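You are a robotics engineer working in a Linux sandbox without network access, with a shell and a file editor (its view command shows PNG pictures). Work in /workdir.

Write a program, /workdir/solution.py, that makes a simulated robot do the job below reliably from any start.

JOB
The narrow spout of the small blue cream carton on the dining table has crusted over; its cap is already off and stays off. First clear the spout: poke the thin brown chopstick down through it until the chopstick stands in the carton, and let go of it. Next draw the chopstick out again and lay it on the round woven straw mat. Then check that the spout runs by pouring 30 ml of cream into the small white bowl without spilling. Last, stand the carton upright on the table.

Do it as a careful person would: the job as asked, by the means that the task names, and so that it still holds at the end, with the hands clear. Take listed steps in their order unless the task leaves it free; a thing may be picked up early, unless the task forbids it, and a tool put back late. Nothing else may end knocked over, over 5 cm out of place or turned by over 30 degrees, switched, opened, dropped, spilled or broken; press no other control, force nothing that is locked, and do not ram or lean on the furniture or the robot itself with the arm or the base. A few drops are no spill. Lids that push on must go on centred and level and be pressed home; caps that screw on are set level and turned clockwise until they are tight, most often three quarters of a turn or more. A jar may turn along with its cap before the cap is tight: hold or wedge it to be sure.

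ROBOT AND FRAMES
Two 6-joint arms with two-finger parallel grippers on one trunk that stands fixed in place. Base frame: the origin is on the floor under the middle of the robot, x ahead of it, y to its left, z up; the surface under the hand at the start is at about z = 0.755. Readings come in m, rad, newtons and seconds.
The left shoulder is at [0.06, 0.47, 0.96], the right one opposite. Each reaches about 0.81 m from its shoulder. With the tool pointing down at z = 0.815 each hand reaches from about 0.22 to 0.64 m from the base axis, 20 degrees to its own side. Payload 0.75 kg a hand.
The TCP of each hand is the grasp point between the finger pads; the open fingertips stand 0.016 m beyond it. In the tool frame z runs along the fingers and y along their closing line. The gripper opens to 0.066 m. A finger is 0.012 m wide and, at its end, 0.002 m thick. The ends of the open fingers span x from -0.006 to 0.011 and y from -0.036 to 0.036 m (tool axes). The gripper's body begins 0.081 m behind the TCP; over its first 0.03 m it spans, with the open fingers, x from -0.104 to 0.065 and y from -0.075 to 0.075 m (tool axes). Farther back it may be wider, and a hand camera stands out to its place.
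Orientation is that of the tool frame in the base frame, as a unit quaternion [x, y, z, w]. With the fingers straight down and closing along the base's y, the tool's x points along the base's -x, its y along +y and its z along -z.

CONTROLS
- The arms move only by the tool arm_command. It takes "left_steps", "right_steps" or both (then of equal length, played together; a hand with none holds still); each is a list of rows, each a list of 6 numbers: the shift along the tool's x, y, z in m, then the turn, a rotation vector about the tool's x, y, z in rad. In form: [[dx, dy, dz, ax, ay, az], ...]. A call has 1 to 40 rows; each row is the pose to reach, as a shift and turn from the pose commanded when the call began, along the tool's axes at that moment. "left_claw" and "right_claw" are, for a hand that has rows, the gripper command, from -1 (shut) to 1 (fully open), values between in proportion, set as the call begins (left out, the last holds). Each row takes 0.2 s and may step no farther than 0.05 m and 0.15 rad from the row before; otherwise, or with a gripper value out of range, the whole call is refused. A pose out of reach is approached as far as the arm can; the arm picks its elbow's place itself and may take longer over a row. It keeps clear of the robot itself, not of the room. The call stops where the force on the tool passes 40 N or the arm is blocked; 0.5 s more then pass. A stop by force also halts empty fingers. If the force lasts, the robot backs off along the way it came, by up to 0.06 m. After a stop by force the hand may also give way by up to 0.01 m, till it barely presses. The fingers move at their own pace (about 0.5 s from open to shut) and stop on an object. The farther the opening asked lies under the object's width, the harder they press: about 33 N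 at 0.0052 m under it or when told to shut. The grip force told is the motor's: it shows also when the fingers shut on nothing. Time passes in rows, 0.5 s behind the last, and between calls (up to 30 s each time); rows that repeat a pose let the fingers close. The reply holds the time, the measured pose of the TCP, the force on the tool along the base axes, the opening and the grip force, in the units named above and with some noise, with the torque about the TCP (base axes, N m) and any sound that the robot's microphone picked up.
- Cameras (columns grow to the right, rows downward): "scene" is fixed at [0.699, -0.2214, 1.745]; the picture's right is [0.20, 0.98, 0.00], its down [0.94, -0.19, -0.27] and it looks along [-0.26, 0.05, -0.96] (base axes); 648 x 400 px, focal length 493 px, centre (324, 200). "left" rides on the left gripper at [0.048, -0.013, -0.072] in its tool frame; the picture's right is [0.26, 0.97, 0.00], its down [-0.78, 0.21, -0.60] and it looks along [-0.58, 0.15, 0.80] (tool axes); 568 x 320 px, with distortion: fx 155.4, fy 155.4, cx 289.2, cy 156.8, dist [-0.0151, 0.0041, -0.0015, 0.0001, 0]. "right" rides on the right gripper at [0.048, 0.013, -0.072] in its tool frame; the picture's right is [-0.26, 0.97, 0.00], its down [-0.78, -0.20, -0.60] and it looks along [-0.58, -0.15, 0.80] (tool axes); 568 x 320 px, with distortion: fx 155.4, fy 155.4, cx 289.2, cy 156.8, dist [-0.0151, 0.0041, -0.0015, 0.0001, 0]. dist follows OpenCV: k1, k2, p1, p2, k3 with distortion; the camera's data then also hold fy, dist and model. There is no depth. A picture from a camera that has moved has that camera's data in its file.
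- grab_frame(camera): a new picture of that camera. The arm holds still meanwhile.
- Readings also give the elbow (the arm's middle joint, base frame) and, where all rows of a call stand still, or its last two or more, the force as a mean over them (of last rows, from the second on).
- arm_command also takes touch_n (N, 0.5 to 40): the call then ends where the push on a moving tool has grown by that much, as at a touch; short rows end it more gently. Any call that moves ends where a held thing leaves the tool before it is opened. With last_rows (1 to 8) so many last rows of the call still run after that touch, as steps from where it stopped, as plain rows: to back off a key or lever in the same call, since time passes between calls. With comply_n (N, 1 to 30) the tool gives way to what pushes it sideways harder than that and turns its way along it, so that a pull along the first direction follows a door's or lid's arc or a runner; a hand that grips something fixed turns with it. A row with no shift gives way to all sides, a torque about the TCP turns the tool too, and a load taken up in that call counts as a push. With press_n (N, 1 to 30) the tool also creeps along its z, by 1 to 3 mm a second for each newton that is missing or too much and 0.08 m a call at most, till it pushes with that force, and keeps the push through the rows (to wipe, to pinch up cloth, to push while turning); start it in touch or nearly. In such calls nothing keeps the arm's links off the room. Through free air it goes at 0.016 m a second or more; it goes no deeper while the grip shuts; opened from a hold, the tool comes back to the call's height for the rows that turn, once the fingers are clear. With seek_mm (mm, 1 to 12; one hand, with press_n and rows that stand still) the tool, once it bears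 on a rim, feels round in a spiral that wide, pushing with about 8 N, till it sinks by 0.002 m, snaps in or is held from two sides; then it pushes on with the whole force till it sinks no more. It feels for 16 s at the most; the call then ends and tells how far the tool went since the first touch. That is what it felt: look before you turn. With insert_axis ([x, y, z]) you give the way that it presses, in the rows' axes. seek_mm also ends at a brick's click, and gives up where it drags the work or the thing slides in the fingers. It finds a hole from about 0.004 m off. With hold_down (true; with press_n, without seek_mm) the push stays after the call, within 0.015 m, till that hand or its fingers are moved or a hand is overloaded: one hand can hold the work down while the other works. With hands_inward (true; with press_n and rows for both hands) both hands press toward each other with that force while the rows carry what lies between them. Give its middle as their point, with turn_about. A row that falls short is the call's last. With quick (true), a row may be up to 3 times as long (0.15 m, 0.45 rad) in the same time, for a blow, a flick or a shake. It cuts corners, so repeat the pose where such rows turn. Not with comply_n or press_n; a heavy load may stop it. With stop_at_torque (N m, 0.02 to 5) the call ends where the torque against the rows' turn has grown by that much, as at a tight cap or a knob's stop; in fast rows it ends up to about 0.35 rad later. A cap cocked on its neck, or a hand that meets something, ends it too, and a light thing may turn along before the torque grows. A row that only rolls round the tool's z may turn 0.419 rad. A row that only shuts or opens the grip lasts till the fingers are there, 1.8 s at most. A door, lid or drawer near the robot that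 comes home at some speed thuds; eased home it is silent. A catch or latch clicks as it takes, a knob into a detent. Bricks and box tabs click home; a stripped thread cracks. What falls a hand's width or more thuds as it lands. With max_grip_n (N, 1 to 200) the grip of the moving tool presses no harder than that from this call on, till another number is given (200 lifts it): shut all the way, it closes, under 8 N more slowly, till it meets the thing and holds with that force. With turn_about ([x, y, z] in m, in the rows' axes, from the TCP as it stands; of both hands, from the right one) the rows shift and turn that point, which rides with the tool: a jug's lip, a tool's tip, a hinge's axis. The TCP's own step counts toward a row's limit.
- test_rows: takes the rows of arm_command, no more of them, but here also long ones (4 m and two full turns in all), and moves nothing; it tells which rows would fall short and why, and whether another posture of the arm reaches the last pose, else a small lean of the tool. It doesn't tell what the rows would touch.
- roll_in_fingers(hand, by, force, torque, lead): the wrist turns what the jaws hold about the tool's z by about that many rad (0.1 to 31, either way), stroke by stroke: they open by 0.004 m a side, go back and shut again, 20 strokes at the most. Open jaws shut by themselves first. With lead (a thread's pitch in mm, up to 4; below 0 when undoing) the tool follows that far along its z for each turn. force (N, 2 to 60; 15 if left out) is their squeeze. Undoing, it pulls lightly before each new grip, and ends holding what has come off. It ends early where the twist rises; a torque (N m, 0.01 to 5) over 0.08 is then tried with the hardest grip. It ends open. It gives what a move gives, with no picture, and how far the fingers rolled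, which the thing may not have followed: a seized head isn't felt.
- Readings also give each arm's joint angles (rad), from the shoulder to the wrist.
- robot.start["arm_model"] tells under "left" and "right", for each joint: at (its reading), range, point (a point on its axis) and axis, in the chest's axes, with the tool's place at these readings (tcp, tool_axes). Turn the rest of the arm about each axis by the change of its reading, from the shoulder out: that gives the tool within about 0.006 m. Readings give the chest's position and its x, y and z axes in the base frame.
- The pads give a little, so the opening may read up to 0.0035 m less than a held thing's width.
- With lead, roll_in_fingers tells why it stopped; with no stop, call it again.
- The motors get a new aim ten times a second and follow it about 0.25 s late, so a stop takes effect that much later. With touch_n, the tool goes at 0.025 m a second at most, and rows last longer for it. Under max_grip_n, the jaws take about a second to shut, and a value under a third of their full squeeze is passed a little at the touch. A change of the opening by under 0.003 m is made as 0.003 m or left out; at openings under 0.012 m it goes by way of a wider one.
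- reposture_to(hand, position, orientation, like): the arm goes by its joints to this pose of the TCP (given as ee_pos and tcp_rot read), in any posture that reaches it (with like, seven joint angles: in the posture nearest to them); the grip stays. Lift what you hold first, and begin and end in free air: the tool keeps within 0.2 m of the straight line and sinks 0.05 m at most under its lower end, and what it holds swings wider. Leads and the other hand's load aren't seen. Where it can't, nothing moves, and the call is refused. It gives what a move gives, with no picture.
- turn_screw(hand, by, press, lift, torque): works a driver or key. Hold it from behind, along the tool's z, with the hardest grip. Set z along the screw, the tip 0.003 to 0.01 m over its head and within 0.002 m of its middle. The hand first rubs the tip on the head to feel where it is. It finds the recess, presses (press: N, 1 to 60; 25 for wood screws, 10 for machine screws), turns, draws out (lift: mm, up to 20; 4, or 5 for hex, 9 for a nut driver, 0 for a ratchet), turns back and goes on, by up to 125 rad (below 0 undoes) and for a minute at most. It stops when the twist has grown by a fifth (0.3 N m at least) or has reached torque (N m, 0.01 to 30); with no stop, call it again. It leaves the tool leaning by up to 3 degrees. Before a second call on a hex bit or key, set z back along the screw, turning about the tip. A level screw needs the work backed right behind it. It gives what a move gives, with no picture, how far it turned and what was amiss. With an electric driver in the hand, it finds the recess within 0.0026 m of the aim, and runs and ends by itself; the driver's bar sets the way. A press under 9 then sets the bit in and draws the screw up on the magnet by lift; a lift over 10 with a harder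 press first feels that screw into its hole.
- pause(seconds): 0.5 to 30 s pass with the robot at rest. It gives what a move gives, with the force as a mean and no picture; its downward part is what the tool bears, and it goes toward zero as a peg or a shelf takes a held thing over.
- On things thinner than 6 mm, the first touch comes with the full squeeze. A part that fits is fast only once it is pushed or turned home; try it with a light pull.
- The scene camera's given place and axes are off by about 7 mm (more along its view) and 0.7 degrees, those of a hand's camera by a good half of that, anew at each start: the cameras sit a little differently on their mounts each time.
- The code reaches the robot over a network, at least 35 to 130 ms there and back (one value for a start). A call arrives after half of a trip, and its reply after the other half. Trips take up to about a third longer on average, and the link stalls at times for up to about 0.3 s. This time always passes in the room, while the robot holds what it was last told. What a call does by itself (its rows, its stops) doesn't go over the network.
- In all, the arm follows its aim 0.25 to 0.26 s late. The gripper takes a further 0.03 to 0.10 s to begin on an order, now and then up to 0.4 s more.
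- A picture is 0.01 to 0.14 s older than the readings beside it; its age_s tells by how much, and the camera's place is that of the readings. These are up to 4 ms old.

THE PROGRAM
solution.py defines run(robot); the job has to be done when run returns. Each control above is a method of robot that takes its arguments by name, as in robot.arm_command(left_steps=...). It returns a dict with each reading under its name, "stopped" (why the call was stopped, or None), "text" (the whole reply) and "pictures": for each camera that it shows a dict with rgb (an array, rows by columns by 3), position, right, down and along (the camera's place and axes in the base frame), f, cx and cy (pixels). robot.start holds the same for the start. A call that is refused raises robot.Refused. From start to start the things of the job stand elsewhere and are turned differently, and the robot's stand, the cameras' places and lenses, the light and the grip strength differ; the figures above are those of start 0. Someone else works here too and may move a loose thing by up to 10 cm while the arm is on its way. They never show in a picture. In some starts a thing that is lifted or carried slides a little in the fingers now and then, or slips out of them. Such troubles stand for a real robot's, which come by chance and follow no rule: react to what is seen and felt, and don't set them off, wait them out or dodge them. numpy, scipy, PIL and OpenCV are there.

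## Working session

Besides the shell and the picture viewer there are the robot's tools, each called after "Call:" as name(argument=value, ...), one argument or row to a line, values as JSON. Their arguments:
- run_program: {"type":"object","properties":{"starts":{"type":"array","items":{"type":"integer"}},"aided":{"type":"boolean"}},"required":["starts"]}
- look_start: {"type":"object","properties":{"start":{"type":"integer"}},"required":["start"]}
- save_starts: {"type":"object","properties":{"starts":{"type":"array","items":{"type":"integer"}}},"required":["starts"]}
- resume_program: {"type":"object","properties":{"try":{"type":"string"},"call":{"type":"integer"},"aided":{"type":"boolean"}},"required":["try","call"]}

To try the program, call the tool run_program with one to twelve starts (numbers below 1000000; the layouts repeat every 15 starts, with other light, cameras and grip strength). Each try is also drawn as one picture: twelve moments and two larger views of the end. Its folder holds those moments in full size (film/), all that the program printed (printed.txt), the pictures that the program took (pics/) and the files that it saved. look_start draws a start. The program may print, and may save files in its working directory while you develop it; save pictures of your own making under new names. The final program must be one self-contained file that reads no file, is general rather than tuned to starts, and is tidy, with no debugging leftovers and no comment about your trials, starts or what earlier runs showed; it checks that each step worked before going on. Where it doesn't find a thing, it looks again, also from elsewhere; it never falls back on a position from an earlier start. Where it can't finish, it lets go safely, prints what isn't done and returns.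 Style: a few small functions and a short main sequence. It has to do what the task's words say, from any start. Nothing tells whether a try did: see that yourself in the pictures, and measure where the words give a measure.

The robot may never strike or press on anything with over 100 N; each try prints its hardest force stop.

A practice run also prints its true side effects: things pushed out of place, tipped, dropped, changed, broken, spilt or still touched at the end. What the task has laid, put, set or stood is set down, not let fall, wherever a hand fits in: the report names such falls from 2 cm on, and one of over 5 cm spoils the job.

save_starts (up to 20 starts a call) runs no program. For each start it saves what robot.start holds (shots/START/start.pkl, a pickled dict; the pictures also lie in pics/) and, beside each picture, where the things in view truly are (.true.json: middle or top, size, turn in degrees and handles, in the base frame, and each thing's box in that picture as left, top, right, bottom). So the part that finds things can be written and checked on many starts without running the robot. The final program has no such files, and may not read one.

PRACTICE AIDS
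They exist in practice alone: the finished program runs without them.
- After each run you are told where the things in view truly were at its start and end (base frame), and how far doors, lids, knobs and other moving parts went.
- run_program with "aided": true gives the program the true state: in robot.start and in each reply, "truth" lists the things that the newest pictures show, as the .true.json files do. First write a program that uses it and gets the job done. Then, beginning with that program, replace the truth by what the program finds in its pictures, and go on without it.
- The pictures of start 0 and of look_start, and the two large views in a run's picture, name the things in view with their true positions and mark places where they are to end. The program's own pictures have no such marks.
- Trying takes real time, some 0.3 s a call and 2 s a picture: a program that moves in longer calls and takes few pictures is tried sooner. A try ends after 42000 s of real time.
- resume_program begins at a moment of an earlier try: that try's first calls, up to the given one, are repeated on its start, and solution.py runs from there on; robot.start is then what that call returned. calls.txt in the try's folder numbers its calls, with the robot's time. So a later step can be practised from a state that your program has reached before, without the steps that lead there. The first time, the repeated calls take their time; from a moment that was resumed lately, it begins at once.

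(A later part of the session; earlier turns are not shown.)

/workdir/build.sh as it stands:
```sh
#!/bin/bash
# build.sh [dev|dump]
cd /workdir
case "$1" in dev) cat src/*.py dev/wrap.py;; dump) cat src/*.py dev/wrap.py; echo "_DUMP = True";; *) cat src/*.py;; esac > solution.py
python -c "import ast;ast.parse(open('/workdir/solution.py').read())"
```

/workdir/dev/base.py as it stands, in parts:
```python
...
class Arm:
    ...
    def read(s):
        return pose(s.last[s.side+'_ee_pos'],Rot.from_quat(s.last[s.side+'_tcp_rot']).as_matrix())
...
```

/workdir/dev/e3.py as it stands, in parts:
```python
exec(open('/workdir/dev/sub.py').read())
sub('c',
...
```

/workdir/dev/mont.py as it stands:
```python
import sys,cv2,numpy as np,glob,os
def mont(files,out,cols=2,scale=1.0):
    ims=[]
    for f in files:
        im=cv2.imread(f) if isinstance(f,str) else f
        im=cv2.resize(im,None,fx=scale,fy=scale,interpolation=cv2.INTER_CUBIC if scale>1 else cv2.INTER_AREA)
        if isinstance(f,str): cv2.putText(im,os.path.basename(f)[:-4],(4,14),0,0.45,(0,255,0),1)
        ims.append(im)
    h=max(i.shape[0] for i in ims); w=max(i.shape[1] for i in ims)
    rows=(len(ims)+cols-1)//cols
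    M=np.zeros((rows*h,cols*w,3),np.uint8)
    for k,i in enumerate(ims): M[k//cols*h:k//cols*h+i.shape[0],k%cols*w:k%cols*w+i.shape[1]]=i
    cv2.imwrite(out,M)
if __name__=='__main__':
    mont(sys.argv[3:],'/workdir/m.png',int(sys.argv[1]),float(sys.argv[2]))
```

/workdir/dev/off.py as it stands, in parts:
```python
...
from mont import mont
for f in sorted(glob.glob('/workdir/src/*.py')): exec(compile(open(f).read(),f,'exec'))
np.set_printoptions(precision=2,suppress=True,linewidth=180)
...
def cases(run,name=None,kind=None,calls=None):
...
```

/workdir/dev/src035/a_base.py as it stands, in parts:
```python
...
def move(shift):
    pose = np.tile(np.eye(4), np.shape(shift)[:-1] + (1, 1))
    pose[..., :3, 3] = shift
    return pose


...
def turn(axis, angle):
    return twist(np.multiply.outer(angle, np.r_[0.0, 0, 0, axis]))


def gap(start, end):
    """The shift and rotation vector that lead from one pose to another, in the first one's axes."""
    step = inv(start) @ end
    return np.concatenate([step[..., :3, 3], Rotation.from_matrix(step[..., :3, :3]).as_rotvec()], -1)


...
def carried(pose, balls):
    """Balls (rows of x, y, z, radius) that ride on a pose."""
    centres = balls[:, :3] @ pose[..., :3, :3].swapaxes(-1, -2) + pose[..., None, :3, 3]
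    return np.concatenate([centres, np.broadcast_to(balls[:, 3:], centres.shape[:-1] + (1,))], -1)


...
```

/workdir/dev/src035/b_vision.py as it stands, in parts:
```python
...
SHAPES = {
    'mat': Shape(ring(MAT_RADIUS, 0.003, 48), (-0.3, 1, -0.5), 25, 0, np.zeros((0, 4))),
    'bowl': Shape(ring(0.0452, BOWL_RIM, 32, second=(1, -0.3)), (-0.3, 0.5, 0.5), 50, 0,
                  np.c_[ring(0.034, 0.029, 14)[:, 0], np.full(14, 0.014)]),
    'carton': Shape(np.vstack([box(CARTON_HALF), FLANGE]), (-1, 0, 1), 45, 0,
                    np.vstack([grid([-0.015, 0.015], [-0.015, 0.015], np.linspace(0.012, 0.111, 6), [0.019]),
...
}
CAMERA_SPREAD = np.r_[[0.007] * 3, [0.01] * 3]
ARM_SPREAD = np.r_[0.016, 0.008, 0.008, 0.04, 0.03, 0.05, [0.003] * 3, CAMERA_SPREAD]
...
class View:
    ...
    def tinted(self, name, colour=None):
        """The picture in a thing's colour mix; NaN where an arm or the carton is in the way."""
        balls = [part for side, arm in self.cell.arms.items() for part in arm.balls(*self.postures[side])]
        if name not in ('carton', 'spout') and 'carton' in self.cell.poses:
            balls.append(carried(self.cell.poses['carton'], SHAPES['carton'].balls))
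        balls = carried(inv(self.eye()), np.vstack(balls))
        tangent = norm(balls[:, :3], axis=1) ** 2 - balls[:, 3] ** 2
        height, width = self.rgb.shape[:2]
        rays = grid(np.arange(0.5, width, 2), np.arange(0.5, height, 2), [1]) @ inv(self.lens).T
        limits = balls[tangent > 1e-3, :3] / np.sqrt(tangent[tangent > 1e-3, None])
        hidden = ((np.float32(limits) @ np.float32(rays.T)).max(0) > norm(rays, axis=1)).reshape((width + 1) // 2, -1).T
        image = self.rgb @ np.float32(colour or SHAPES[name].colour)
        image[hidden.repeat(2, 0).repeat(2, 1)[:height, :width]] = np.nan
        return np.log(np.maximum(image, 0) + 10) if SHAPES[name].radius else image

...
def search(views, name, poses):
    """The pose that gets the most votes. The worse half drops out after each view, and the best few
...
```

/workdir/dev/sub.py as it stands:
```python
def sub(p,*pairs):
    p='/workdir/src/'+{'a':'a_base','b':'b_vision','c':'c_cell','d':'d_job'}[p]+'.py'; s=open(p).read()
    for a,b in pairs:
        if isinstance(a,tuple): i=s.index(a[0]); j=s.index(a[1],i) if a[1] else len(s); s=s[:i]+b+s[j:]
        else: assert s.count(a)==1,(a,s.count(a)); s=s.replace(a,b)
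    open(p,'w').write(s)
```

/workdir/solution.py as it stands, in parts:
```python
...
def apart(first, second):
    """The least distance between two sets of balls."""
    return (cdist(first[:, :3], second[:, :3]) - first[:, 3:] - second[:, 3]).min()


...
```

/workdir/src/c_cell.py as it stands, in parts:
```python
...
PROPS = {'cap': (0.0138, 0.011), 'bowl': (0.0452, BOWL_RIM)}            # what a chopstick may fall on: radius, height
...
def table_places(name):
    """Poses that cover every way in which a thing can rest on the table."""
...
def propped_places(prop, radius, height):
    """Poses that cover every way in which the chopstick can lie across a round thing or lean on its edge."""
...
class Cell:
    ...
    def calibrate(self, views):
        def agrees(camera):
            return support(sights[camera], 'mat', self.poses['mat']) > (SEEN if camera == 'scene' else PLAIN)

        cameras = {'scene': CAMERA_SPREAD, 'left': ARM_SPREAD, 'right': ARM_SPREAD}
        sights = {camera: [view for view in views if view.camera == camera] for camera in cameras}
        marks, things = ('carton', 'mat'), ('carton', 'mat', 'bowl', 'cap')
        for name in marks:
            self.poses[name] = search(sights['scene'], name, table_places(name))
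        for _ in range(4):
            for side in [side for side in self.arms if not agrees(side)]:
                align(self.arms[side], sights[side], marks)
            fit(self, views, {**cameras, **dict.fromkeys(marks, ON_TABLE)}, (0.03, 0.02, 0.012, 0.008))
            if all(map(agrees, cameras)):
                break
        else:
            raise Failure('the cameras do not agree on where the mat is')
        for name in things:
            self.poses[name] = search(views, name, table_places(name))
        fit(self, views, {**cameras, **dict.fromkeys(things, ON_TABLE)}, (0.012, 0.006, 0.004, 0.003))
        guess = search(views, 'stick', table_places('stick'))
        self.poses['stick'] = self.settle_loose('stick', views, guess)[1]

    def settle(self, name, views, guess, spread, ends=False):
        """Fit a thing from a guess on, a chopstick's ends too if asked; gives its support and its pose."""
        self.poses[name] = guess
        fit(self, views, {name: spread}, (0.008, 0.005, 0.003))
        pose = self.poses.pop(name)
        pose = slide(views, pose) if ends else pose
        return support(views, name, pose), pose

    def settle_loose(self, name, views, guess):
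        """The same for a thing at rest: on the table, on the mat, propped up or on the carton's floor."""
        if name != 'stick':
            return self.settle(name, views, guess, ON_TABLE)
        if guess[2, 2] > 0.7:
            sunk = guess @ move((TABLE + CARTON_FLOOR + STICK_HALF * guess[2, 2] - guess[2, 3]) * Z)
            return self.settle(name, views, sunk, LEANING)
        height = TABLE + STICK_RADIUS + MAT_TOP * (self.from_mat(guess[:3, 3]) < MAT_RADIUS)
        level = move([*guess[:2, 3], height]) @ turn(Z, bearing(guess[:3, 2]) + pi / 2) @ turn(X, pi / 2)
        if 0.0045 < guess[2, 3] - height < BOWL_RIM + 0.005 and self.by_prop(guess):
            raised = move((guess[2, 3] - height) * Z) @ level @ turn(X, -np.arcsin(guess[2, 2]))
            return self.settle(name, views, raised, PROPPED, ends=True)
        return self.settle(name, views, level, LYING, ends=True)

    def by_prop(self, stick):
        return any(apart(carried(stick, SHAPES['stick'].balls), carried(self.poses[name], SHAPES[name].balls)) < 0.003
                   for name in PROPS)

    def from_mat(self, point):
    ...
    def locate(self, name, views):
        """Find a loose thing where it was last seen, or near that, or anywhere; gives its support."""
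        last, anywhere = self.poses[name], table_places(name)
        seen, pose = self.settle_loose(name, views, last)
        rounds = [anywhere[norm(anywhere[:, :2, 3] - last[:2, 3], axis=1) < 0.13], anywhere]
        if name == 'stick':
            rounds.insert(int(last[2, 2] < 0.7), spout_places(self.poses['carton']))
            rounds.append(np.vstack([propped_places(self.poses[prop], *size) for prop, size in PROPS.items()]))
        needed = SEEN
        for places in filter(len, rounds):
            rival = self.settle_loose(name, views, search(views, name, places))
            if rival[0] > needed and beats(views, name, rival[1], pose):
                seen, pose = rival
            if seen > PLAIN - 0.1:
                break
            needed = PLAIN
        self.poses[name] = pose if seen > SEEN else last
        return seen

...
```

```bash
cd /workdir/dev; export OMP_NUM_THREADS=1 OPENBLAS_NUM_THREADS=1; mkdir -p src036; cp ../src/*.py src036/; python - <<'E'
exec(open('sub.py').read())
sub('b',('''        """The picture in a thing's colour mix; NaN where an arm or the carton is in the way."""
        balls = [part for side, arm in self.cell.arms.items() for part in arm.balls(*self.postures[side])]
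        if name not in ('carton', 'spout') and 'carton' in self.cell.poses:
            balls.append(carried(self.cell.poses['carton'], SHAPES['carton'].balls))
''','''        """The picture in a thing's colour mix; NaN where an arm or another thing would mislead."""
        balls = [part for side, arm in self.cell.arms.items() for part in arm.balls(*self.postures[side])]
        balls += [carried(pose, SHAPES[other].balls) for other, pose in self.cell.poses.items()
                  if name in MISLEADS.get(other, ())]
'''),('''CAMERA_SPREAD = np''','''MISLEADS = {'carton': ('mat', 'bowl', 'cap', 'stick'), 'cap': ('stick',)}
CAMERA_SPREAD = np'''))
sub('c',('''            rounds.append(np.vstack([propped_places(self.poses[prop], *size) for prop, size in PROPS.items()]))
''',''),
('''last, anywhere = self.poses[name], table_places(name)''','''last, anywhere = self.poses[name], self.places(name)'''),
('''guess = search(views, 'stick', table_places('stick'))''','''guess = search(views, 'stick', self.places('stick'))'''),
('''    def settle(self, name, views, guess''','''    def places(self, name):
        """Poses that cover every way in which a thing can rest on the table, the chopstick also on a prop."""
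        propped = [propped_places(self.poses[prop], *size) for prop, size in PROPS.items() if name == 'stick']
        return np.vstack([table_places(name), *propped])

    def settle(self, name, views, guess'''))
E
cat > y2.py <<'E'
from off import *
true=move([.456,-.472,.769])@turn(Z,radians(22))@turn(X,pi/2)
for c,cell,V in cases('/workdir/runs/036_start115','stick','locate'):
    if c['call']>200: break
    out=[]
    for last in (move([-.02,.01,.012])@true, cell.poses['stick'], true):
        cell.poses['stick']=last; t=time.time(); s=cell.locate('stick',V); p=cell.poses['stick']
        out.append('%.2f %s tilt %.2f %.1fs'%(s,(gap(true,p)[:3]*1e3).round(0),p[2,2],time.time()-t))
    print(c['call'],' | '.join(out),flush=True)
E
python y2.py
```

```text
91 0.20 [ -7. -11.   3.] tilt 0.00 4.9s | -0.08 [ 219.  -12. -776.] tilt 0.00 4.2s | 0.17 [ 0. -0.  0.] tilt -0.00 4.6s
95 0.28 [-2. -3.  6.] tilt -0.00 1.0s | -0.04 [ 219.  -12. -776.] tilt 0.00 4.4s | 0.28 [-2. -3.  6.] tilt -0.00 1.0s
99 0.25 [-2. -3.  0.] tilt 0.00 1.1s | -0.07 [ 219.  -12. -776.] tilt 0.00 4.9s | 0.25 [-2. -3.  2.] tilt -0.00 1.1s
103 0.25 [-2. -3.  0.] tilt 0.00 5.1s | -0.07 [ 219.  -12. -776.] tilt 0.00 4.8s | 0.26 [-2. -3.  0.] tilt -0.00 1.6s
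108 0.25 [-2. -3.  0.] tilt 0.00 5.4s | -0.13 [ 219.  -12. -776.] tilt 0.00 5.1s | 0.26 [-2. -3.  0.] tilt -0.00 1.2s
112 0.18 [-1. -1.  4.] tilt 0.01 4.9s | -0.09 [ 219.  -12. -776.] tilt 0.00 4.4s | 0.18 [-1. -1.  4.] tilt 0.01 5.3s
116 -0.14 [-15.  12. -17.] tilt 0.00 5.3s | -0.08 [ 219.  -12. -776.] tilt 0.00 4.7s | 0.10 [-0.  0.  0.] tilt 0.00 5.2s
120 -0.14 [-15.  12. -17.] tilt 0.00 5.7s | -0.13 [ 219.  -12. -776.] tilt 0.00 4.7s | 0.11 [-0.  0.  0.] tilt 0.00 5.3s
124 -0.24 [-15.  12. -17.] tilt 0.00 5.8s | -0.15 [ 219.  -12. -776.] tilt 0.00 5.2s | 0.13 [-0.  0.  0.] tilt 0.00 5.5s
128 0.16 [ 0. -3. -2.] tilt -0.01 4.9s | -0.02 [ 219.  -12. -776.] tilt 0.00 5.0s | 0.19 [ 1. -2.  0.] tilt -0.02 5.5s
132 0.34 [ 0. -3. 27.] tilt 0.10 1.0s | -0.23 [ 219.  -12. -776.] tilt 0.00 3.7s | 0.35 [ 1. -5. 12.] tilt -0.02 0.9s
137 0.17 [-2. -2.  2.] tilt -0.01 4.8s | -0.02 [ 219.  -12. -776.] tilt 0.00 4.5s | 0.22 [-0. -3. -4.] tilt -0.01 4.7s
148 0.16 [ -7. -11.   5.] tilt 0.00 4.8s | -0.02 [ 219.  -12. -776.] tilt 0.00 4.2s | 0.17 [ 0. -0.  0.] tilt -0.00 4.3s
152 0.23 [-2. -3.  2.] tilt 0.00 5.5s | -0.07 [ 219.  -12. -776.] tilt 0.00 4.5s | 0.24 [-2. -3.  4.] tilt 0.00 5.4s
156 0.23 [-2. -2.  2.] tilt -0.01 5.3s | -0.04 [ 219.  -12. -776.] tilt 0.00 5.8s | 0.23 [-2. -2.  2.] tilt 0.01 5.7s
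160 0.21 [-2. -2.  2.] tilt -0.01 5.8s | -0.03 [ 219.  -12. -776.] tilt 0.00 5.3s | 0.22 [-2. -2.  2.] tilt 0.01 5.3s
165 0.21 [-2. -2.  2.] tilt -0.00 5.5s | -0.14 [ 219.  -12. -776.] tilt 0.00 5.0s | 0.21 [-2. -2.  2.] tilt 0.00 5.5s
169 0.17 [-1. -2.  6.] tilt 0.00 5.5s | -0.14 [ 219.  -12. -776.] tilt 0.00 4.9s | 0.15 [-2. -2.  0.] tilt 0.01 5.5s
173 -0.15 [-15.  12. -17.] tilt 0.00 4.9s | -0.15 [ 219.  -12. -776.] tilt 0.00 4.8s | 0.10 [-0.  0.  0.] tilt 0.00 5.2s
177 -0.14 [-15.  12. -17.] tilt 0.00 5.1s | -0.12 [ 219.  -12. -776.] tilt 0.00 4.7s | 0.11 [-0.  0.  0.] tilt 0.00 5.2s
181 -0.25 [-15.  12. -17.] tilt 0.00 5.4s | -0.07 [ 219.  -12. -776.] tilt 0.00 4.9s | 0.11 [-0.  0.  0.] tilt 0.00 5.5s
185 0.20 [ 2. -1. -6.] tilt -0.04 4.8s | -0.03 [ 219.  -12. -776.] tilt 0.00 4.4s | 0.19 [ 2. -1. -6.] tilt -0.04 4.5s
189 0.32 [-0. -3.  1.] tilt 0.00 1.0s | -0.10 [ 219.  -12. -776.] tilt 0.00 5.0s | 0.31 [-1. -2.  2.] tilt 0.00 1.0s
194 0.20 [-1. -3. -2.] tilt 0.01 6.0s | -0.10 [ 219.  -12. -776.] tilt 0.00 4.9s | 0.19 [-0. -3. -2.] tilt -0.01 5.8s
```

```bash
cd /workdir; export OMP_NUM_THREADS=1 OPENBLAS_NUM_THREADS=1; sed -i "s#glob.glob('/workdir/src/\*.py')#glob.glob(os.environ.get('SRC','/workdir/src')+'/*.py')#" dev/off.py; grep -n SRC dev/off.py; ./build.sh dump; cd dev; (nohup sh -c 'python w9.py src > /tmp/w9_new.txt 2>&1; SRC=/workdir/dev/src035 python w9.py src > /tmp/w9_old.txt 2>&1' >/dev/null 2>&1 &)
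```

```text
5:for f in sorted(glob.glob(os.environ.get('SRC','/workdir/src')+'/*.py')): exec(compile(open(f).read(),f,'exec'))
```

Call:
resume_program(
  try="035_start115",
  call=129,
  aided=true,
)

```text
start 115: the program ran to its end; ended at 770 s after 412 calls; force stops 0; side effects: ramekin tipped; spilled 30 ml or g; ramekin was pushed out of place; ramekin is still touched; something was spilt; picture: runs/037_start115/film.png
truly, at the start (base frame, m): chopstick middle [0.341, -0.356, 0.758], turned 23.0 degrees; woven place mat middle [0.554, 0.073, 0.757], turned 137.0 degrees; heavy cream carton middle [0.467, -0.223, 0.821], turned -180.0 degrees; ramekin middle [0.518, -0.368, 0.776], turned 123.0 degrees; dining table top [0.5, -0.2, 0.755], turned 90.0 degrees; lid middle [0.45, -0.47, 0.76], turned 90.0 degrees
truly, at the end (base frame, m): chopstick middle [0.556, 0.074, 0.762], turned -61.0 degrees; cream carton top [0.466, -0.22, 0.759], turned -180.0 degrees; woven place mat middle [0.554, 0.073, 0.757], turned 137.0 degrees; heavy cream carton middle [0.466, -0.22, 0.821], turned -180.0 degrees; ramekin middle [0.493, -0.382, 1.453], turned 72.0 degrees; dining table top [0.5, -0.2, 0.755], turned 90.0 degrees
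Done, with about 28 ml of cream in the bowl.
```

```bash
cd /workdir; sed -n 1,60p runs/037_start115/verbose.txt | cut -c1-170; cat /tmp/w9_new.txt /tmp/w9_old.txt
```

```text
87 settle stick 0.15 [ 0.455  -0.4745  0.7669] z [-0.38  0.92 -0.01] err [-1. -3. -2.] tilt 23
87 calibrate scene 0.72  left 0.87 [ 1.   0.1  0.1 -2.6  2.5  0.8] right 0.98 [ 0.5 -0.1 -0.2 -0.4  0.5 -0.4]
87 find_things DONE t 342
91 settle stick 0.11 [ 0.4556 -0.4722  0.7665] z [-0.39  0.92 -0.01] err [-0. -0. -2.] tilt 23
91 settle stick 0.16 [ 0.4559 -0.4699  0.7689] z [ 0.39 -0.92  0.  ] err [-0.  2. -0.] tilt 23
91 settle stick -0.27 [ 0.4643 -0.2228  0.8642] z [0.13 0.25 0.96] err [  8. 249.  95.] tilt 23
91 settle stick 0.16 [ 0.4559 -0.4699  0.7689] z [ 0.39 -0.92  0.  ] err [-0.  2. -0.] tilt 23
95 settle stick 0.25 [ 0.452  -0.4671  0.7654] z [-0.38  0.93 -0.  ] err [-4.  5. -4.] tilt 23
95 settle stick 0.24 [ 0.4573 -0.4791  0.7653] z [ 0.38 -0.92  0.  ] err [ 1. -7. -4.] tilt 23
100 settle stick 0.10 [ 0.4525 -0.467   0.7653] z [-0.39  0.92  0.  ] err [-3.  5. -4.] tilt 23
100 settle stick 0.15 [ 0.4561 -0.4699  0.7689] z [ 0.39 -0.92 -0.  ] err [ 0.  2. -0.] tilt 23
100 settle stick -0.19 [ 0.4658 -0.2237  0.8639] z [0.17 0.24 0.96] err [ 10. 248.  95.] tilt 23
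100 settle stick 0.15 [ 0.4561 -0.4699  0.7689] z [ 0.39 -0.92 -0.  ] err [ 0.  2. -0.] tilt 23
104 settle stick 0.26 [ 0.4552 -0.4745  0.7654] z [-0.38  0.92  0.  ] err [-1. -2. -4.] tilt 23
104 settle stick 0.25 [ 0.4519 -0.4672  0.7656] z [ 0.38 -0.92 -0.  ] err [-4.  5. -3.] tilt 23
108 settle stick 0.22 [ 0.4546 -0.4747  0.7659] z [-0.38  0.93 -0.  ] err [-1. -3. -3.] tilt 23
108 settle stick 0.23 [ 0.4537 -0.473   0.7664] z [-0.38  0.93  0.  ] err [-2. -1. -3.] tilt 23
108 settle stick -0.16 [ 0.4658 -0.2237  0.8639] z [0.17 0.24 0.96] err [ 10. 248.  95.] tilt 23
108 settle stick 0.23 [ 0.4537 -0.473   0.7664] z [-0.38  0.93  0.  ] err [-2. -1. -3.] tilt 23
110 choose right cost 0.00 q [-0.19  0.36  1.62  0.01  1.16  1.  ]
115 settle stick 0.17 [ 0.4548 -0.4747  0.7627] z [-0.38  0.92  0.03] err [-1. -3. -6.] tilt 23
115 settle stick 0.13 [ 0.4544 -0.4727  0.7672] z [ 0.38 -0.92  0.01] err [-2. -1. -2.] tilt 23
115 settle stick -0.18 [ 0.4597 -0.2228  0.8638] z [0.15 0.25 0.96] err [  4. 249.  95.] tilt 23
115 settle stick 0.13 [ 0.4544 -0.4727  0.7672] z [ 0.38 -0.92  0.01] err [-2. -1. -2.] tilt 23
115 choose right cost 0.00 q [-0.19  0.36  1.62  0.01  1.16  1.  ]
122 settle stick 0.07 [ 0.4576 -0.4821  0.7617] z [-0.37  0.93  0.05] err [  2. -10.  -7.] tilt 23
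122 settle stick 0.08 [ 0.5318 -0.5217  0.7795] z [0.09 0.98 0.16] err [ 76. -50.  10.] tilt 23
122 settle stick -0.21 [ 0.4611 -0.2231  0.8641] z [0.15 0.25 0.96] err [  5. 249.  95.] tilt 23
122 settle stick 0.10 [ 0.5936 -0.18    0.758 ] z [0.04 1.   0.  ] err [138. 292. -11.] tilt 23
127 take stick width 0.0024
127 choose right cost 0.15 q [-0.22  0.6   1.63  0.    0.91  0.98]
128 choose right cost 0.02 q [ 0.13  0.08  1.93 -1.36 -1.24  1.1 ]
129 choose left cost 0.34 q [-1.33  0.74  0.94 -2.49 -0.58  2.4 ]
132 choose left cost 0.34 q [-0.8   0.74  0.94 -0.56  0.49  0.71]
137 settle carton 0.49 [ 0.4626 -0.222   0.755 ] z [0. 0. 1.] err [-4.  1.  1.] tilt 0
137 settle carton 0.49 [ 0.4626 -0.222   0.755 ] z [0. 0. 1.] err [-4.  1.  1.] tilt 0
137 settle spout 0.73 [ 0.4628 -0.2222  0.7558] z [0. 0. 1.] err [-4.  1.  1.] tilt 0
137 settle stick 0.33 [ 0.4615 -0.2274  1.0343] z [0.04 0.01 1.  ] err [-5. 11.  4.] tilt 86
137 settle stick 0.54 [ 0.4607 -0.2359  1.0286] z [0.04 0.09 0.99] err [-5.  2. -1.] tilt 86
137 track_stick seen 0.54 hold [ 0.0903  0.0008 -0.0056] [-0.9933  0.0106  0.1155] err [-5.  2. -1.] tilt 86
137 watch_spout miss 0.0277 est [ -2.1 -13.7  30.6] true [ -1. -15.  33.] hold [ 0.0903  0.0008 -0.0056] [-0.9933  0.0106  0.1155]
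137 choose right cost 0.02 q [ 0.14  0.1   1.94 -1.26 -1.27  1.05]
140 choose left cost 0.34 q [-1.33  0.74  0.94  0.66  0.5  -0.74]
143 choose left cost 0.34 q [-0.8   0.74  0.95 -0.57  0.49  0.71]
148 settle carton 0.46 [ 0.4623 -0.222   0.755 ] z [0. 0. 1.] err [-5.  1.  1.] tilt 0
148 settle carton 0.46 [ 0.4623 -0.222   0.755 ] z [0. 0. 1.] err [-5.  1.  1.] tilt 0
148 settle spout 0.73 [ 0.4627 -0.2212  0.7562] z [0. 0. 1.] err [-4.  2.  2.] tilt 0
148 settle stick 0.61 [ 0.4615 -0.221   1.0131] z [ 0.01 -0.02  1.  ] err [-4.  2.  0.] tilt 91
148 settle stick 0.61 [ 0.4613 -0.2208  1.0129] z [ 0.01 -0.02  1.  ] err [-5.  2. -0.] tilt 91
148 track_stick seen 0.61 hold [ 0.0883  0.0003 -0.0048] [-0.9944 -0.0027  0.1058] err [-4.  2.  0.] tilt 91
148 watch_spout miss 0.0037 est [-1.2  0.2 15.1] true [-1.  0. 15.] hold [ 0.0883  0.0003 -0.0048] [-0.9944 -0.0027  0.1058]
151 choose left cost 0.34 q [-1.33  0.73  0.95  0.66  0.49 -0.75]
154 choose left cost 0.34 q [-0.8   0.73  0.95 -0.57  0.49  0.72]
159 settle carton 0.45 [ 0.4625 -0.2218  0.755 ] z [0. 0. 1.] err [-4.  1.  1.] tilt 0
159 settle carton 0.45 [ 0.4625 -0.2218  0.755 ] z [0. 0. 1.] err [-4.  1.  1.] tilt 0
159 settle spout 0.73 [ 0.4629 -0.2215  0.756 ] z [0. 0. 1.] err [-4.  2.  1.] tilt 0
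159 settle stick 0.59 [ 0.4609 -0.2213  1.0114] z [ 0.01 -0.02  1.  ] err [-4.  2.  2.] tilt 91
159 settle stick 0.56 [ 0.4611 -0.2215  1.0113] z [ 0.02 -0.02  1.  ] err [-4.  2.  2.] tilt 91
159 track_stick seen 0.59 hold [ 0.0863  0.0001 -0.0045] [-0.9956 -0.0061  0.0934] err [-4.  2.  2.] tilt 91
159 watch_spout miss 0.0044 est [-2.   0.2 13.4] true [-2.  0. 11.] hold [ 0.0863  0.0001 -0.0045] [-0.9956 -0.0061  0.0934]
src                                | true prior: right 153 along 0 wrong 1 none 4 | moved: right 147 along 3 wrong 1 none 7 | 254s [0.18 0.27 0.42]
     21t43/80:0.24  0.20~ 23t32/83:0.35X 0.35X 23t47/104:0.27  0.26~ 24t41/83:0.50  0.42~
src                                | true prior: right 152 along 1 wrong 1 none 4 | moved: right 146 along 4 wrong 1 none 7 | 251s [0.18 0.27 0.42]
     21t43/80:0.24  0.20~ 23t32/83:0.35X 0.35X 23t46/94:0.22~ 0.23~ 23t47/104:0.27  0.26~ 24t41/83:0.50  0.42~
```

View /workdir/runs/037_start115/film.png

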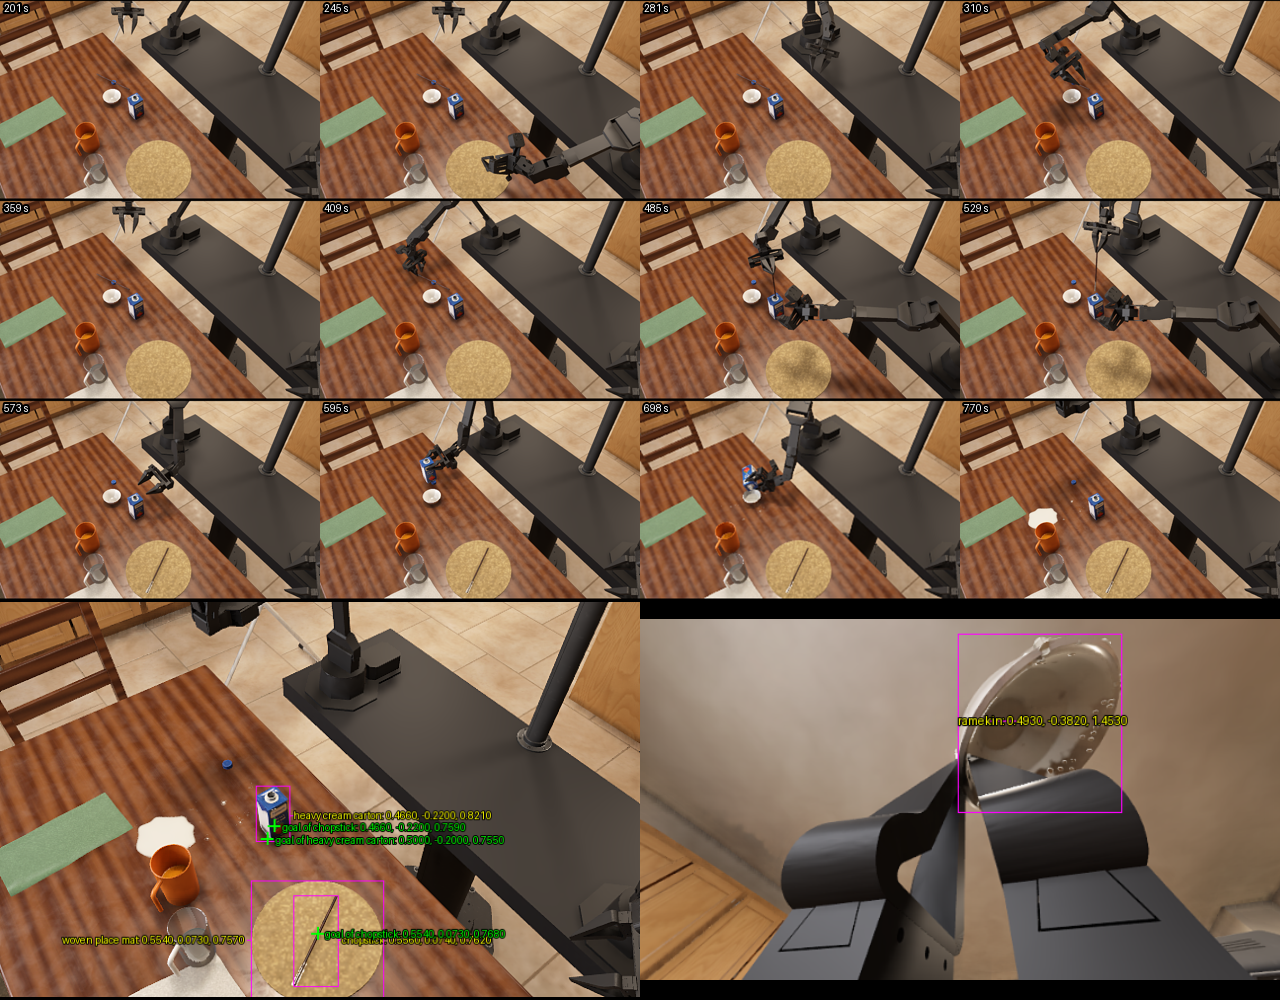

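```bash
cd /workdir; export OMP_NUM_THREADS=1 OPENBLAS_NUM_THREADS=1; python - <<'E'
exec(open('dev/sub.py').read())
sub('c',('''    def by_prop(self, stick):
        return any(apart(carried(stick, SHAPES['stick'].balls), carried(self.poses[name], SHAPES[name].balls)) < 0.003
                   for name in PROPS)
''','''    def meets_prop(self, stick):
        props = np.vstack([carried(self.poses[name], SHAPES[name].balls) for name in PROPS])
        return apart(carried(stick, SHAPES['stick'].balls), props) < 0.003
'''),('self.by_prop(guess)','self.meets_prop(guess)'))
sub('b',('''MISLEADS = {'carton': ('mat', 'bowl', 'cap', 'stick'), 'cap': ('stick',)}
''','''MISLEADS = {'carton': ('mat', 'bowl', 'cap', 'stick'), 'cap': ('stick',)}      # left out in the search for these
'''))
E
./build.sh; cat build.sh; awk 'length>120{print FILENAME": "FNR": "length}' solution.py; python -m pyflakes solution.py 2>&1 | head; python -c "import ast;ast.parse(open('solution.py').read())"; grep -n -i "truth\|pickle\|open(\|start [0-9]" solution.py; cd dev; timeout 500 python kin.py 2>&1 | tail -20; timeout 60 python y2.py | head -4
```

```text
#!/bin/bash
# build.sh [dev|dump]
cd /workdir
case "$1" in dev) cat src/*.py dev/wrap.py;; dump) cat src/*.py dev/wrap.py; echo "_DUMP = True";; *) cat src/*.py;; esac > solution.py
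python -c "import ast;ast.parse(open('/workdir/solution.py').read())"
python3.13: No module named pyflakes
0 ok t 301 n 216 cpu 2.2 r0.00 r0.00 r0.17 r0.02 l0.26 l0.41 r0.02 l0.26 l0.41 l0.26 l0.41 l0.26 l0.41 r0.07 r0.07 r0.00 r0.00 r0.05 r0.05 r0.10 r0.05 r0.05 r0.15 r0.00
1 ok t 270 n 212 cpu 2.0 r0.00 r0.00 r0.14 r0.02 l0.18 l0.51 r0.02 l0.10 l0.51 l0.10 l0.51 l0.10 l0.51 r0.20 r0.20 r0.00 r0.00 r0.10 r0.10 r0.30 r0.10 r0.15 r0.00
2 ok t 287 n 212 cpu 2.0 r0.00 r0.00 r0.13 r0.02 l0.07 l0.00 r0.02 l0.07 l0.00 l0.07 l0.00 l0.07 l0.00 r0.03 r0.03 r0.04 r0.04 r0.10 r0.10 r0.30 r0.10 r0.15 r0.00
3 ok t 299 n 212 cpu 1.9 r0.00 r0.00 r0.18 r0.02 l0.00 l0.00 r0.02 l0.00 l0.00 l0.00 l0.00 l0.00 l0.00 r0.03 r0.03 r0.00 r0.00 r0.05 r0.05 r0.07 r0.05 r0.15 r0.00
4 ok t 266 n 212 cpu 2.1 r0.00 r0.00 r0.10 r0.02 l0.51 l0.83 r0.02 l0.51 l0.83 l0.51 l0.83 l0.51 l0.83 r0.03 r0.03 r0.00 r0.00 r0.10 r0.10 r0.10 r0.10 r0.00 r0.00
5 ok t 275 n 212 cpu 2.1 r0.00 r0.00 r0.24 r0.15 l0.26 l0.59 r0.15 l0.26 l0.58 l0.26 l0.58 l0.26 l0.58 r0.03 r0.03 r0.00 r0.00 r0.05 r0.05 r0.25 r0.05 r0.15 r0.00
6 ok t 281 n 212 cpu 2.0 r0.00 r0.00 r0.52 r0.02 l0.39 l0.46 r0.02 l0.39 l0.46 l0.39 l0.46 l0.39 l0.46 r0.03 r0.03 r0.00 r0.00 r0.05 r0.05 r0.05 r0.05 r0.00 r0.00
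7 ok t 293 n 212 cpu 2.0 r0.00 r0.00 r0.28 r0.02 l0.00 l0.00 r0.02 l0.00 l0.00 l0.00 l0.00 l0.00 l0.00 r0.03 r0.03 r0.25 r0.25 r0.07 r0.07 r0.28 r0.07 r0.15 r0.00
8 ok t 293 n 212 cpu 1.9 r0.00 r0.00 r0.89 r0.02 l0.00 l0.07 r0.02 l0.00 l0.07 l0.00 l0.07 l0.00 l0.07 r0.03 r0.03 r0.00 r0.00 r0.05 r0.05 r0.05 r0.05 r0.00 r0.00
9 ok t 267 n 212 cpu 1.9 r0.00 r0.00 r0.38 r0.02 l0.30 l0.46 r0.02 l0.34 l0.46 l0.34 l0.46 l0.34 l0.46 r0.03 r0.03 r0.00 r0.00 r0.05 r0.05 r0.25 r0.05 r0.15 r0.00
10 ok t 277 n 212 cpu 2.0 r0.00 r0.00 r0.62 r0.02 l0.34 l0.34 r0.02 l0.34 l0.34 l0.34 l0.34 l0.34 l0.34 r0.03 r0.03 r0.00 r0.00 r0.05 r0.05 r0.25 r0.05 r0.15 r0.00
11 ok t 273 n 212 cpu 2.0 r0.00 r0.00 r0.95 r0.02 l0.16 l0.34 r0.02 l0.18 l0.35 l0.18 l0.35 l0.18 l0.35 r0.03 r0.03 r0.04 r0.04 r0.05 r0.05 r0.25 r0.05 r0.15 r0.00
12 ok t 267 n 212 cpu 2.2 r0.00 r0.00 r0.59 r0.02 l0.51 l0.63 r0.02 l0.51 l0.58 l0.51 l0.58 l0.51 l0.58 r0.03 r0.03 r0.04 r0.04 r0.08 r0.08 r0.08 r0.08 r0.00 r0.00
13 ok t 273 n 212 cpu 2.1 r0.00 r0.00 r0.09 r0.02 l0.10 l0.41 r0.02 l0.10 l0.43 l0.10 l0.43 l0.10 l0.43 r0.03 r0.03 r0.26 r0.26 r0.11 r0.11 r0.31 r0.11 r0.15 r0.00
14 ok t 282 n 212 cpu 2.1 r0.00 r0.00 r0.07 r0.02 l0.26 l0.46 r0.02 l0.26 l0.46 l0.26 l0.46 l0.26 l0.46 r0.03 r0.03 r0.02 r0.02 r0.05 r0.05 r0.25 r0.05 r0.15 r0.00
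91 0.20 [ -7. -11.   3.] tilt 0.00 4.1s | -0.08 [ 219.  -12. -776.] tilt 0.00 3.6s | 0.17 [ 0. -0.  0.] tilt -0.00 3.8s
95 0.28 [-2. -3.  6.] tilt -0.00 0.8s | -0.04 [ 219.  -12. -776.] tilt 0.00 3.8s | 0.28 [-2. -3.  6.] tilt -0.00 0.8s
99 0.25 [-2. -3.  0.] tilt 0.00 0.9s | -0.07 [ 219.  -12. -776.] tilt 0.00 4.1s | 0.25 [-2. -3.  2.] tilt -0.00 0.9s
103 0.25 [-2. -3.  0.] tilt 0.00 4.5s | -0.07 [ 219.  -12. -776.] tilt 0.00 4.0s | 0.26 [-2. -3.  0.] tilt -0.00 0.9sTraceback (most recent call last):
  File "/workdir/dev/y2.py", line 9, in <module>
    print(c['call'],' | '.join(out),flush=True)
    ~~~~~^^^^^^^^^^^^^^^^^^^^^^^^^^^^^^^^^^^^^^
BrokenPipeError: [Errno 32] Broken pipe
Exception ignored on flushing sys.stdout:
BrokenPipeError: [Errno 32] Broken pipe
```

```bash
cd /workdir; mkdir -p dev/src038; cp src/*.py dev/src038/; cat dev/src038/*.py | cmp - solution.py && echo same
```

```text
same
```

Call:
run_program(
  starts=[124,125,126,127,128,129,130,131,132,133,134,135],
)

```text
start 124: the program ran to its end; ended at 515 s after 394 calls; force stops 0; side effects: none; picture: runs/038_start124/film.png
truly, at the start (base frame, m): chopstick middle [0.444, -0.207, 0.758], turned 70.0 degrees; cream carton top [0.663, -0.183, 0.759], turned 138.0 degrees; woven place mat middle [0.583, 0.13, 0.757], turned 131.0 degrees; heavy cream carton middle [0.663, -0.183, 0.821], turned 138.0 degrees; ramekin middle [0.439, -0.332, 0.776], turned 79.0 degrees; dining table top [0.6, -0.15, 0.755], turned 90.0 degrees; lid middle [0.55, -0.42, 0.76], turned 90.0 degrees
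truly, at the end (base frame, m): chopstick middle [0.573, 0.116, 0.762], turned 150.0 degrees; cream carton top [0.662, -0.181, 0.759], turned 137.0 degrees; woven place mat middle [0.583, 0.13, 0.757], turned 131.0 degrees; heavy cream carton middle [0.662, -0.181, 0.821], turned 137.0 degrees; ramekin middle [0.439, -0.332, 0.776], turned 79.0 degrees; dining table top [0.6, -0.15, 0.755], turned 90.0 degrees; lid middle [0.55, -0.42, 0.76], turned 90.0 degrees
Done, with about 32 ml of cream in the bowl.

start 125: the program ran to its end; ended at 494 s after 370 calls; force stops 0; side effects: none; picture: runs/038_start125/film.png
truly, at the start (base frame, m): chopstick middle [0.426, -0.356, 0.758], turned 101.0 degrees; woven place mat middle [0.543, 0.159, 0.757], turned -114.0 degrees; heavy cream carton middle [0.626, -0.139, 0.821], turned -83.0 degrees; ramekin middle [0.574, -0.245, 0.776], turned 178.0 degrees; dining table top [0.55, -0.15, 0.755], turned 90.0 degrees; lid middle [0.5, -0.42, 0.76], turned 90.0 degrees
truly, at the end (base frame, m): chopstick middle [0.541, 0.157, 0.762], turned -50.0 degrees; cream carton top [0.627, -0.14, 0.759], turned -84.0 degrees; woven place mat middle [0.543, 0.159, 0.757], turned -114.0 degrees; heavy cream carton middle [0.627, -0.14, 0.821], turned -84.0 degrees; ramekin middle [0.574, -0.245, 0.776], turned 178.0 degrees; dining table top [0.55, -0.15, 0.755], turned 90.0 degrees; lid middle [0.5, -0.42, 0.76], turned 90.0 degrees
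Done, with about 27 ml of cream in the bowl.

start 126: the program ran to its end; ended at 532 s after 411 calls; force stops 0; side effects: none; picture: runs/038_start126/film.png
truly, at the start (base frame, m): chopstick middle [0.362, -0.304, 0.758], turned 173.0 degrees; cream carton top [0.491, -0.232, 0.759], turned 4.0 degrees; woven place mat middle [0.477, 0.023, 0.757], turned -60.0 degrees; heavy cream carton middle [0.491, -0.232, 0.821], turned 4.0 degrees; ramekin middle [0.655, -0.299, 0.776], turned -3.0 degrees; dining table top [0.55, -0.2, 0.755], turned 90.0 degrees; lid middle [0.5, -0.47, 0.76], turned 90.0 degrees
truly, at the end (base frame, m): chopstick middle [0.484, 0.023, 0.762], turned 119.0 degrees; cream carton top [0.491, -0.229, 0.759], turned 5.0 degrees; woven place mat middle [0.477, 0.023, 0.757], turned -60.0 degrees; heavy cream carton middle [0.491, -0.229, 0.821], turned 5.0 degrees; ramekin middle [0.655, -0.299, 0.776], turned -3.0 degrees; dining table top [0.55, -0.2, 0.755], turned 90.0 degrees; lid middle [0.5, -0.47, 0.76], turned 90.0 degrees
Setback: the stick has been moved.
Done, with about 27 ml of cream in the bowl.

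start 127: the program ran to its end; ended at 524 s after 368 calls; force stops 0; side effects: none; picture: runs/038_start127/film.png
truly, at the start (base frame, m): chopstick middle [0.445, -0.234, 0.758], turned -108.0 degrees; cream carton top [0.439, -0.134, 0.759], turned 53.0 degrees; woven place mat middle [0.574, 0.18, 0.757], turned -75.0 degrees; heavy cream carton middle [0.439, -0.134, 0.821], turned 53.0 degrees; ramekin middle [0.4, -0.351, 0.776], turned -154.0 degrees; dining table top [0.55, -0.15, 0.755], turned 90.0 degrees; lid middle [0.5, -0.42, 0.76], turned 90.0 degrees
truly, at the end (base frame, m): chopstick middle [0.563, 0.164, 0.762], turned 149.0 degrees; cream carton top [0.441, -0.13, 0.759], turned 54.0 degrees; woven place mat middle [0.574, 0.18, 0.757], turned -74.0 degrees; heavy cream carton middle [0.441, -0.13, 0.821], turned 54.0 degrees; ramekin middle [0.4, -0.351, 0.776], turned -154.0 degrees; dining table top [0.55, -0.15, 0.755], turned 90.0 degrees; lid middle [0.5, -0.42, 0.76], turned 90.0 degrees
Done, with about 28 ml of cream in the bowl.

start 128: the program ran to its end; ended at 519 s after 395 calls; force stops 0; side effects: none; picture: runs/038_start128/film.png
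truly, at the start (base frame, m): chopstick middle [0.398, -0.224, 0.758], turned -5.0 degrees; cream carton top [0.454, -0.145, 0.759], turned -178.0 degrees; woven place mat middle [0.488, 0.06, 0.757], turned -133.0 degrees; heavy cream carton middle [0.454, -0.145, 0.821], turned -178.0 degrees; ramekin middle [0.643, -0.256, 0.776], turned 17.0 degrees; dining table top [0.55, -0.1, 0.755], turned 90.0 degrees; lid middle [0.5, -0.37, 0.76], turned 90.0 degrees
truly, at the end (base frame, m): chopstick middle [0.489, 0.065, 0.762], turned -60.0 degrees; cream carton top [0.451, -0.149, 0.759], turned 179.0 degrees; woven place mat middle [0.488, 0.06, 0.757], turned -133.0 degrees; heavy cream carton middle [0.451, -0.149, 0.821], turned 179.0 degrees; ramekin middle [0.643, -0.256, 0.776], turned 17.0 degrees; dining table top [0.55, -0.1, 0.755], turned 90.0 degrees; lid middle [0.5, -0.37, 0.76], turned 90.0 degrees
Done, with about 27 ml of cream in the bowl.

start 129: the program ran to its end; ended at 547 s after 406 calls; force stops 0; side effects: none; picture: runs/038_start129/film.png
truly, at the start (base frame, m): chopstick middle [0.376, -0.336, 0.758], turned 42.0 degrees; woven place mat middle [0.553, 0.105, 0.757], turned 19.0 degrees; heavy cream carton middle [0.551, -0.179, 0.821], turned 174.0 degrees; ramekin middle [0.609, -0.309, 0.776], turned 128.0 degrees; dining table top [0.55, -0.15, 0.755], turned 90.0 degrees; lid middle [0.5, -0.42, 0.76], turned 90.0 degrees
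truly, at the end (base frame, m): chopstick middle [0.536, 0.095, 0.762], turned 119.0 degrees; cream carton top [0.556, -0.183, 0.759], turned 172.0 degrees; woven place mat middle [0.553, 0.105, 0.757], turned 19.0 degrees; heavy cream carton middle [0.556, -0.183, 0.821], turned 172.0 degrees; ramekin middle [0.609, -0.309, 0.776], turned 128.0 degrees; dining table top [0.55, -0.15, 0.755], turned 90.0 degrees; lid middle [0.5, -0.42, 0.76], turned 90.0 degrees
Setback: the right arm did not arrive: stopped in row 5 (right hand): the held thing left the tool; the commanded pose is now the measured one.
Done, with about 28 ml of cream in the bowl.

start 130: the program ran to its end; ended at 494 s after 382 calls; force stops 0; side effects: none; picture: runs/038_start130/film.png
truly, at the start (base frame, m): chopstick middle [0.341, -0.356, 0.758], turned 23.0 degrees; cream carton top [0.467, -0.223, 0.759], turned -180.0 degrees; woven place mat middle [0.554, 0.073, 0.757], turned 137.0 degrees; heavy cream carton middle [0.467, -0.223, 0.821], turned -180.0 degrees; ramekin middle [0.518, -0.368, 0.776], turned 123.0 degrees; dining table top [0.5, -0.2, 0.755], turned 90.0 degrees; lid middle [0.45, -0.47, 0.76], turned 90.0 degrees
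truly, at the end (base frame, m): chopstick middle [0.557, 0.072, 0.762], turned 119.0 degrees; cream carton top [0.466, -0.226, 0.759], turned 178.0 degrees; woven place mat middle [0.554, 0.073, 0.757], turned 137.0 degrees; heavy cream carton middle [0.466, -0.226, 0.821], turned 178.0 degrees; ramekin middle [0.518, -0.368, 0.776], turned 123.0 degrees; dining table top [0.5, -0.2, 0.755], turned 90.0 degrees; lid middle [0.45, -0.47, 0.76], turned 90.0 degrees
Done, with about 30 ml of cream in the bowl.

start 131: the program ran to its end; ended at 714 s after 546 calls; force stops 0; side effects: none; picture: runs/038_start131/film.png
truly, at the start (base frame, m): chopstick middle [0.363, -0.267, 0.758], turned -27.0 degrees; cream carton top [0.53, -0.149, 0.759], turned -81.0 degrees; woven place mat middle [0.564, 0.144, 0.757], turned -29.0 degrees; heavy cream carton middle [0.53, -0.149, 0.821], turned -81.0 degrees; ramekin middle [0.648, -0.297, 0.776], turned -142.0 degrees; dining table top [0.55, -0.15, 0.755], turned 90.0 degrees; lid middle [0.5, -0.42, 0.76], turned 90.0 degrees
truly, at the end (base frame, m): chopstick middle [0.55, 0.129, 0.762], turned 120.0 degrees; cream carton top [0.543, -0.148, 0.759], turned -88.0 degrees; woven place mat middle [0.564, 0.144, 0.757], turned -29.0 degrees; heavy cream carton middle [0.543, -0.148, 0.821], turned -88.0 degrees; ramekin middle [0.648, -0.297, 0.776], turned -142.0 degrees; dining table top [0.55, -0.15, 0.755], turned 90.0 degrees; lid middle [0.5, -0.42, 0.76], turned 90.0 degrees
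Setback: the right arm did not arrive: out of reach.
Setback: the right arm did not arrive: out of reach.
Setback: the right arm did not arrive: out of reach.
Setback: the right arm did not arrive: stopped in row 4 (right hand): the held thing left the tool; the commanded pose is now the measured one.
Setback: the right arm did not arrive: stopped in row 5 (right hand): the held thing left the tool; the commanded pose is now the measured one.
Done, with about 30 ml of cream in the bowl.

start 132: the program ran to its end; ended at 504 s after 389 calls; force stops 0; side effects: none; picture: runs/038_start132/film.png
truly, at the start (base frame, m): chopstick middle [0.425, -0.194, 0.758], turned 163.0 degrees; woven place mat middle [0.552, 0.176, 0.757], turned -56.0 degrees; heavy cream carton middle [0.545, -0.242, 0.821], turned 90.0 degrees; ramekin middle [0.686, -0.206, 0.776], turned -77.0 degrees; dining table top [0.6, -0.1, 0.755], turned 90.0 degrees; lid middle [0.55, -0.37, 0.76], turned 90.0 degrees
truly, at the end (base frame, m): chopstick middle [0.543, 0.162, 0.762], turned -51.0 degrees; cream carton top [0.546, -0.239, 0.759], turned 89.0 degrees; woven place mat middle [0.552, 0.176, 0.757], turned -55.0 degrees; heavy cream carton middle [0.546, -0.239, 0.821], turned 89.0 degrees; ramekin middle [0.686, -0.206, 0.776], turned -77.0 degrees; dining table top [0.6, -0.1, 0.755], turned 90.0 degrees; lid middle [0.55, -0.37, 0.76], turned 90.0 degrees
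Done, with about 32 ml of cream in the bowl.

start 133: the program ran to its end; ended at 538 s after 417 calls; force stops 0; side effects: none; picture: runs/038_start133/film.png
truly, at the start (base frame, m): chopstick middle [0.462, -0.327, 0.758], turned -25.0 degrees; cream carton top [0.596, -0.093, 0.759], turned -2.0 degrees; woven place mat middle [0.583, 0.206, 0.757], turned -170.0 degrees; heavy cream carton middle [0.596, -0.093, 0.821], turned -2.0 degrees; ramekin middle [0.709, -0.209, 0.776], turned -122.0 degrees; dining table top [0.65, -0.15, 0.755], turned 90.0 degrees; lid middle [0.6, -0.42, 0.76], turned 90.0 degrees
truly, at the end (base frame, m): chopstick middle [0.554, 0.164, 0.762], turned 130.0 degrees; cream carton top [0.595, -0.095, 0.759], turned -3.0 degrees; woven place mat middle [0.584, 0.207, 0.757], turned -170.0 degrees; heavy cream carton middle [0.595, -0.095, 0.821], turned -3.0 degrees; ramekin middle [0.709, -0.208, 0.776], turned -120.0 degrees; dining table top [0.65, -0.15, 0.755], turned 90.0 degrees; lid middle [0.6, -0.42, 0.76], turned 90.0 degrees
Done, with about 27 ml of cream in the bowl.

start 134: the program ran to its end; ended at 497 s after 377 calls; force stops 0; side effects: none; picture: runs/038_start134/film.png
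truly, at the start (base frame, m): chopstick middle [0.48, -0.311, 0.758], turned -178.0 degrees; cream carton top [0.548, -0.175, 0.759], turned 97.0 degrees; woven place mat middle [0.63, 0.089, 0.757], turned 63.0 degrees; heavy cream carton middle [0.548, -0.175, 0.821], turned 97.0 degrees; ramekin middle [0.647, -0.193, 0.776], turned -70.0 degrees; dining table top [0.6, -0.15, 0.755], turned 90.0 degrees; lid middle [0.55, -0.42, 0.76], turned 90.0 degrees
truly, at the end (base frame, m): chopstick middle [0.614, 0.081, 0.762], turned 119.0 degrees; cream carton top [0.549, -0.176, 0.759], turned 96.0 degrees; woven place mat middle [0.63, 0.089, 0.757], turned 63.0 degrees; heavy cream carton middle [0.549, -0.176, 0.821], turned 96.0 degrees; ramekin middle [0.647, -0.193, 0.776], turned -70.0 degrees; dining table top [0.6, -0.15, 0.755], turned 90.0 degrees; lid middle [0.55, -0.42, 0.76], turned 90.0 degrees
Done, with about 32 ml of cream in the bowl.

start 135: the program ran to its end; ended at 625 s after 425 calls; force stops 0; side effects: none; picture: runs/038_start135/film.png
truly, at the start (base frame, m): chopstick middle [0.433, -0.293, 0.758], turned 137.0 degrees; cream carton top [0.531, -0.181, 0.759], turned 91.0 degrees; woven place mat middle [0.505, 0.043, 0.757], turned -36.0 degrees; heavy cream carton middle [0.531, -0.181, 0.821], turned 91.0 degrees; ramekin middle [0.636, -0.379, 0.776], turned -65.0 degrees; lid middle [0.55, -0.42, 0.76], turned 90.0 degrees
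truly, at the end (base frame, m): chopstick middle [0.505, 0.043, 0.762], turned 119.0 degrees; cream carton top [0.532, -0.179, 0.759], turned 91.0 degrees; woven place mat middle [0.505, 0.043, 0.757], turned -36.0 degrees; heavy cream carton middle [0.532, -0.179, 0.821], turned 91.0 degrees; ramekin middle [0.636, -0.379, 0.776], turned -65.0 degrees; dining table top [0.6, -0.15, 0.755], turned 90.0 degrees; lid middle [0.55, -0.42, 0.76], turned 90.0 degrees
Setback: the chopstick misses the spout.
Done, with about 28 ml of cream in the bowl.
```

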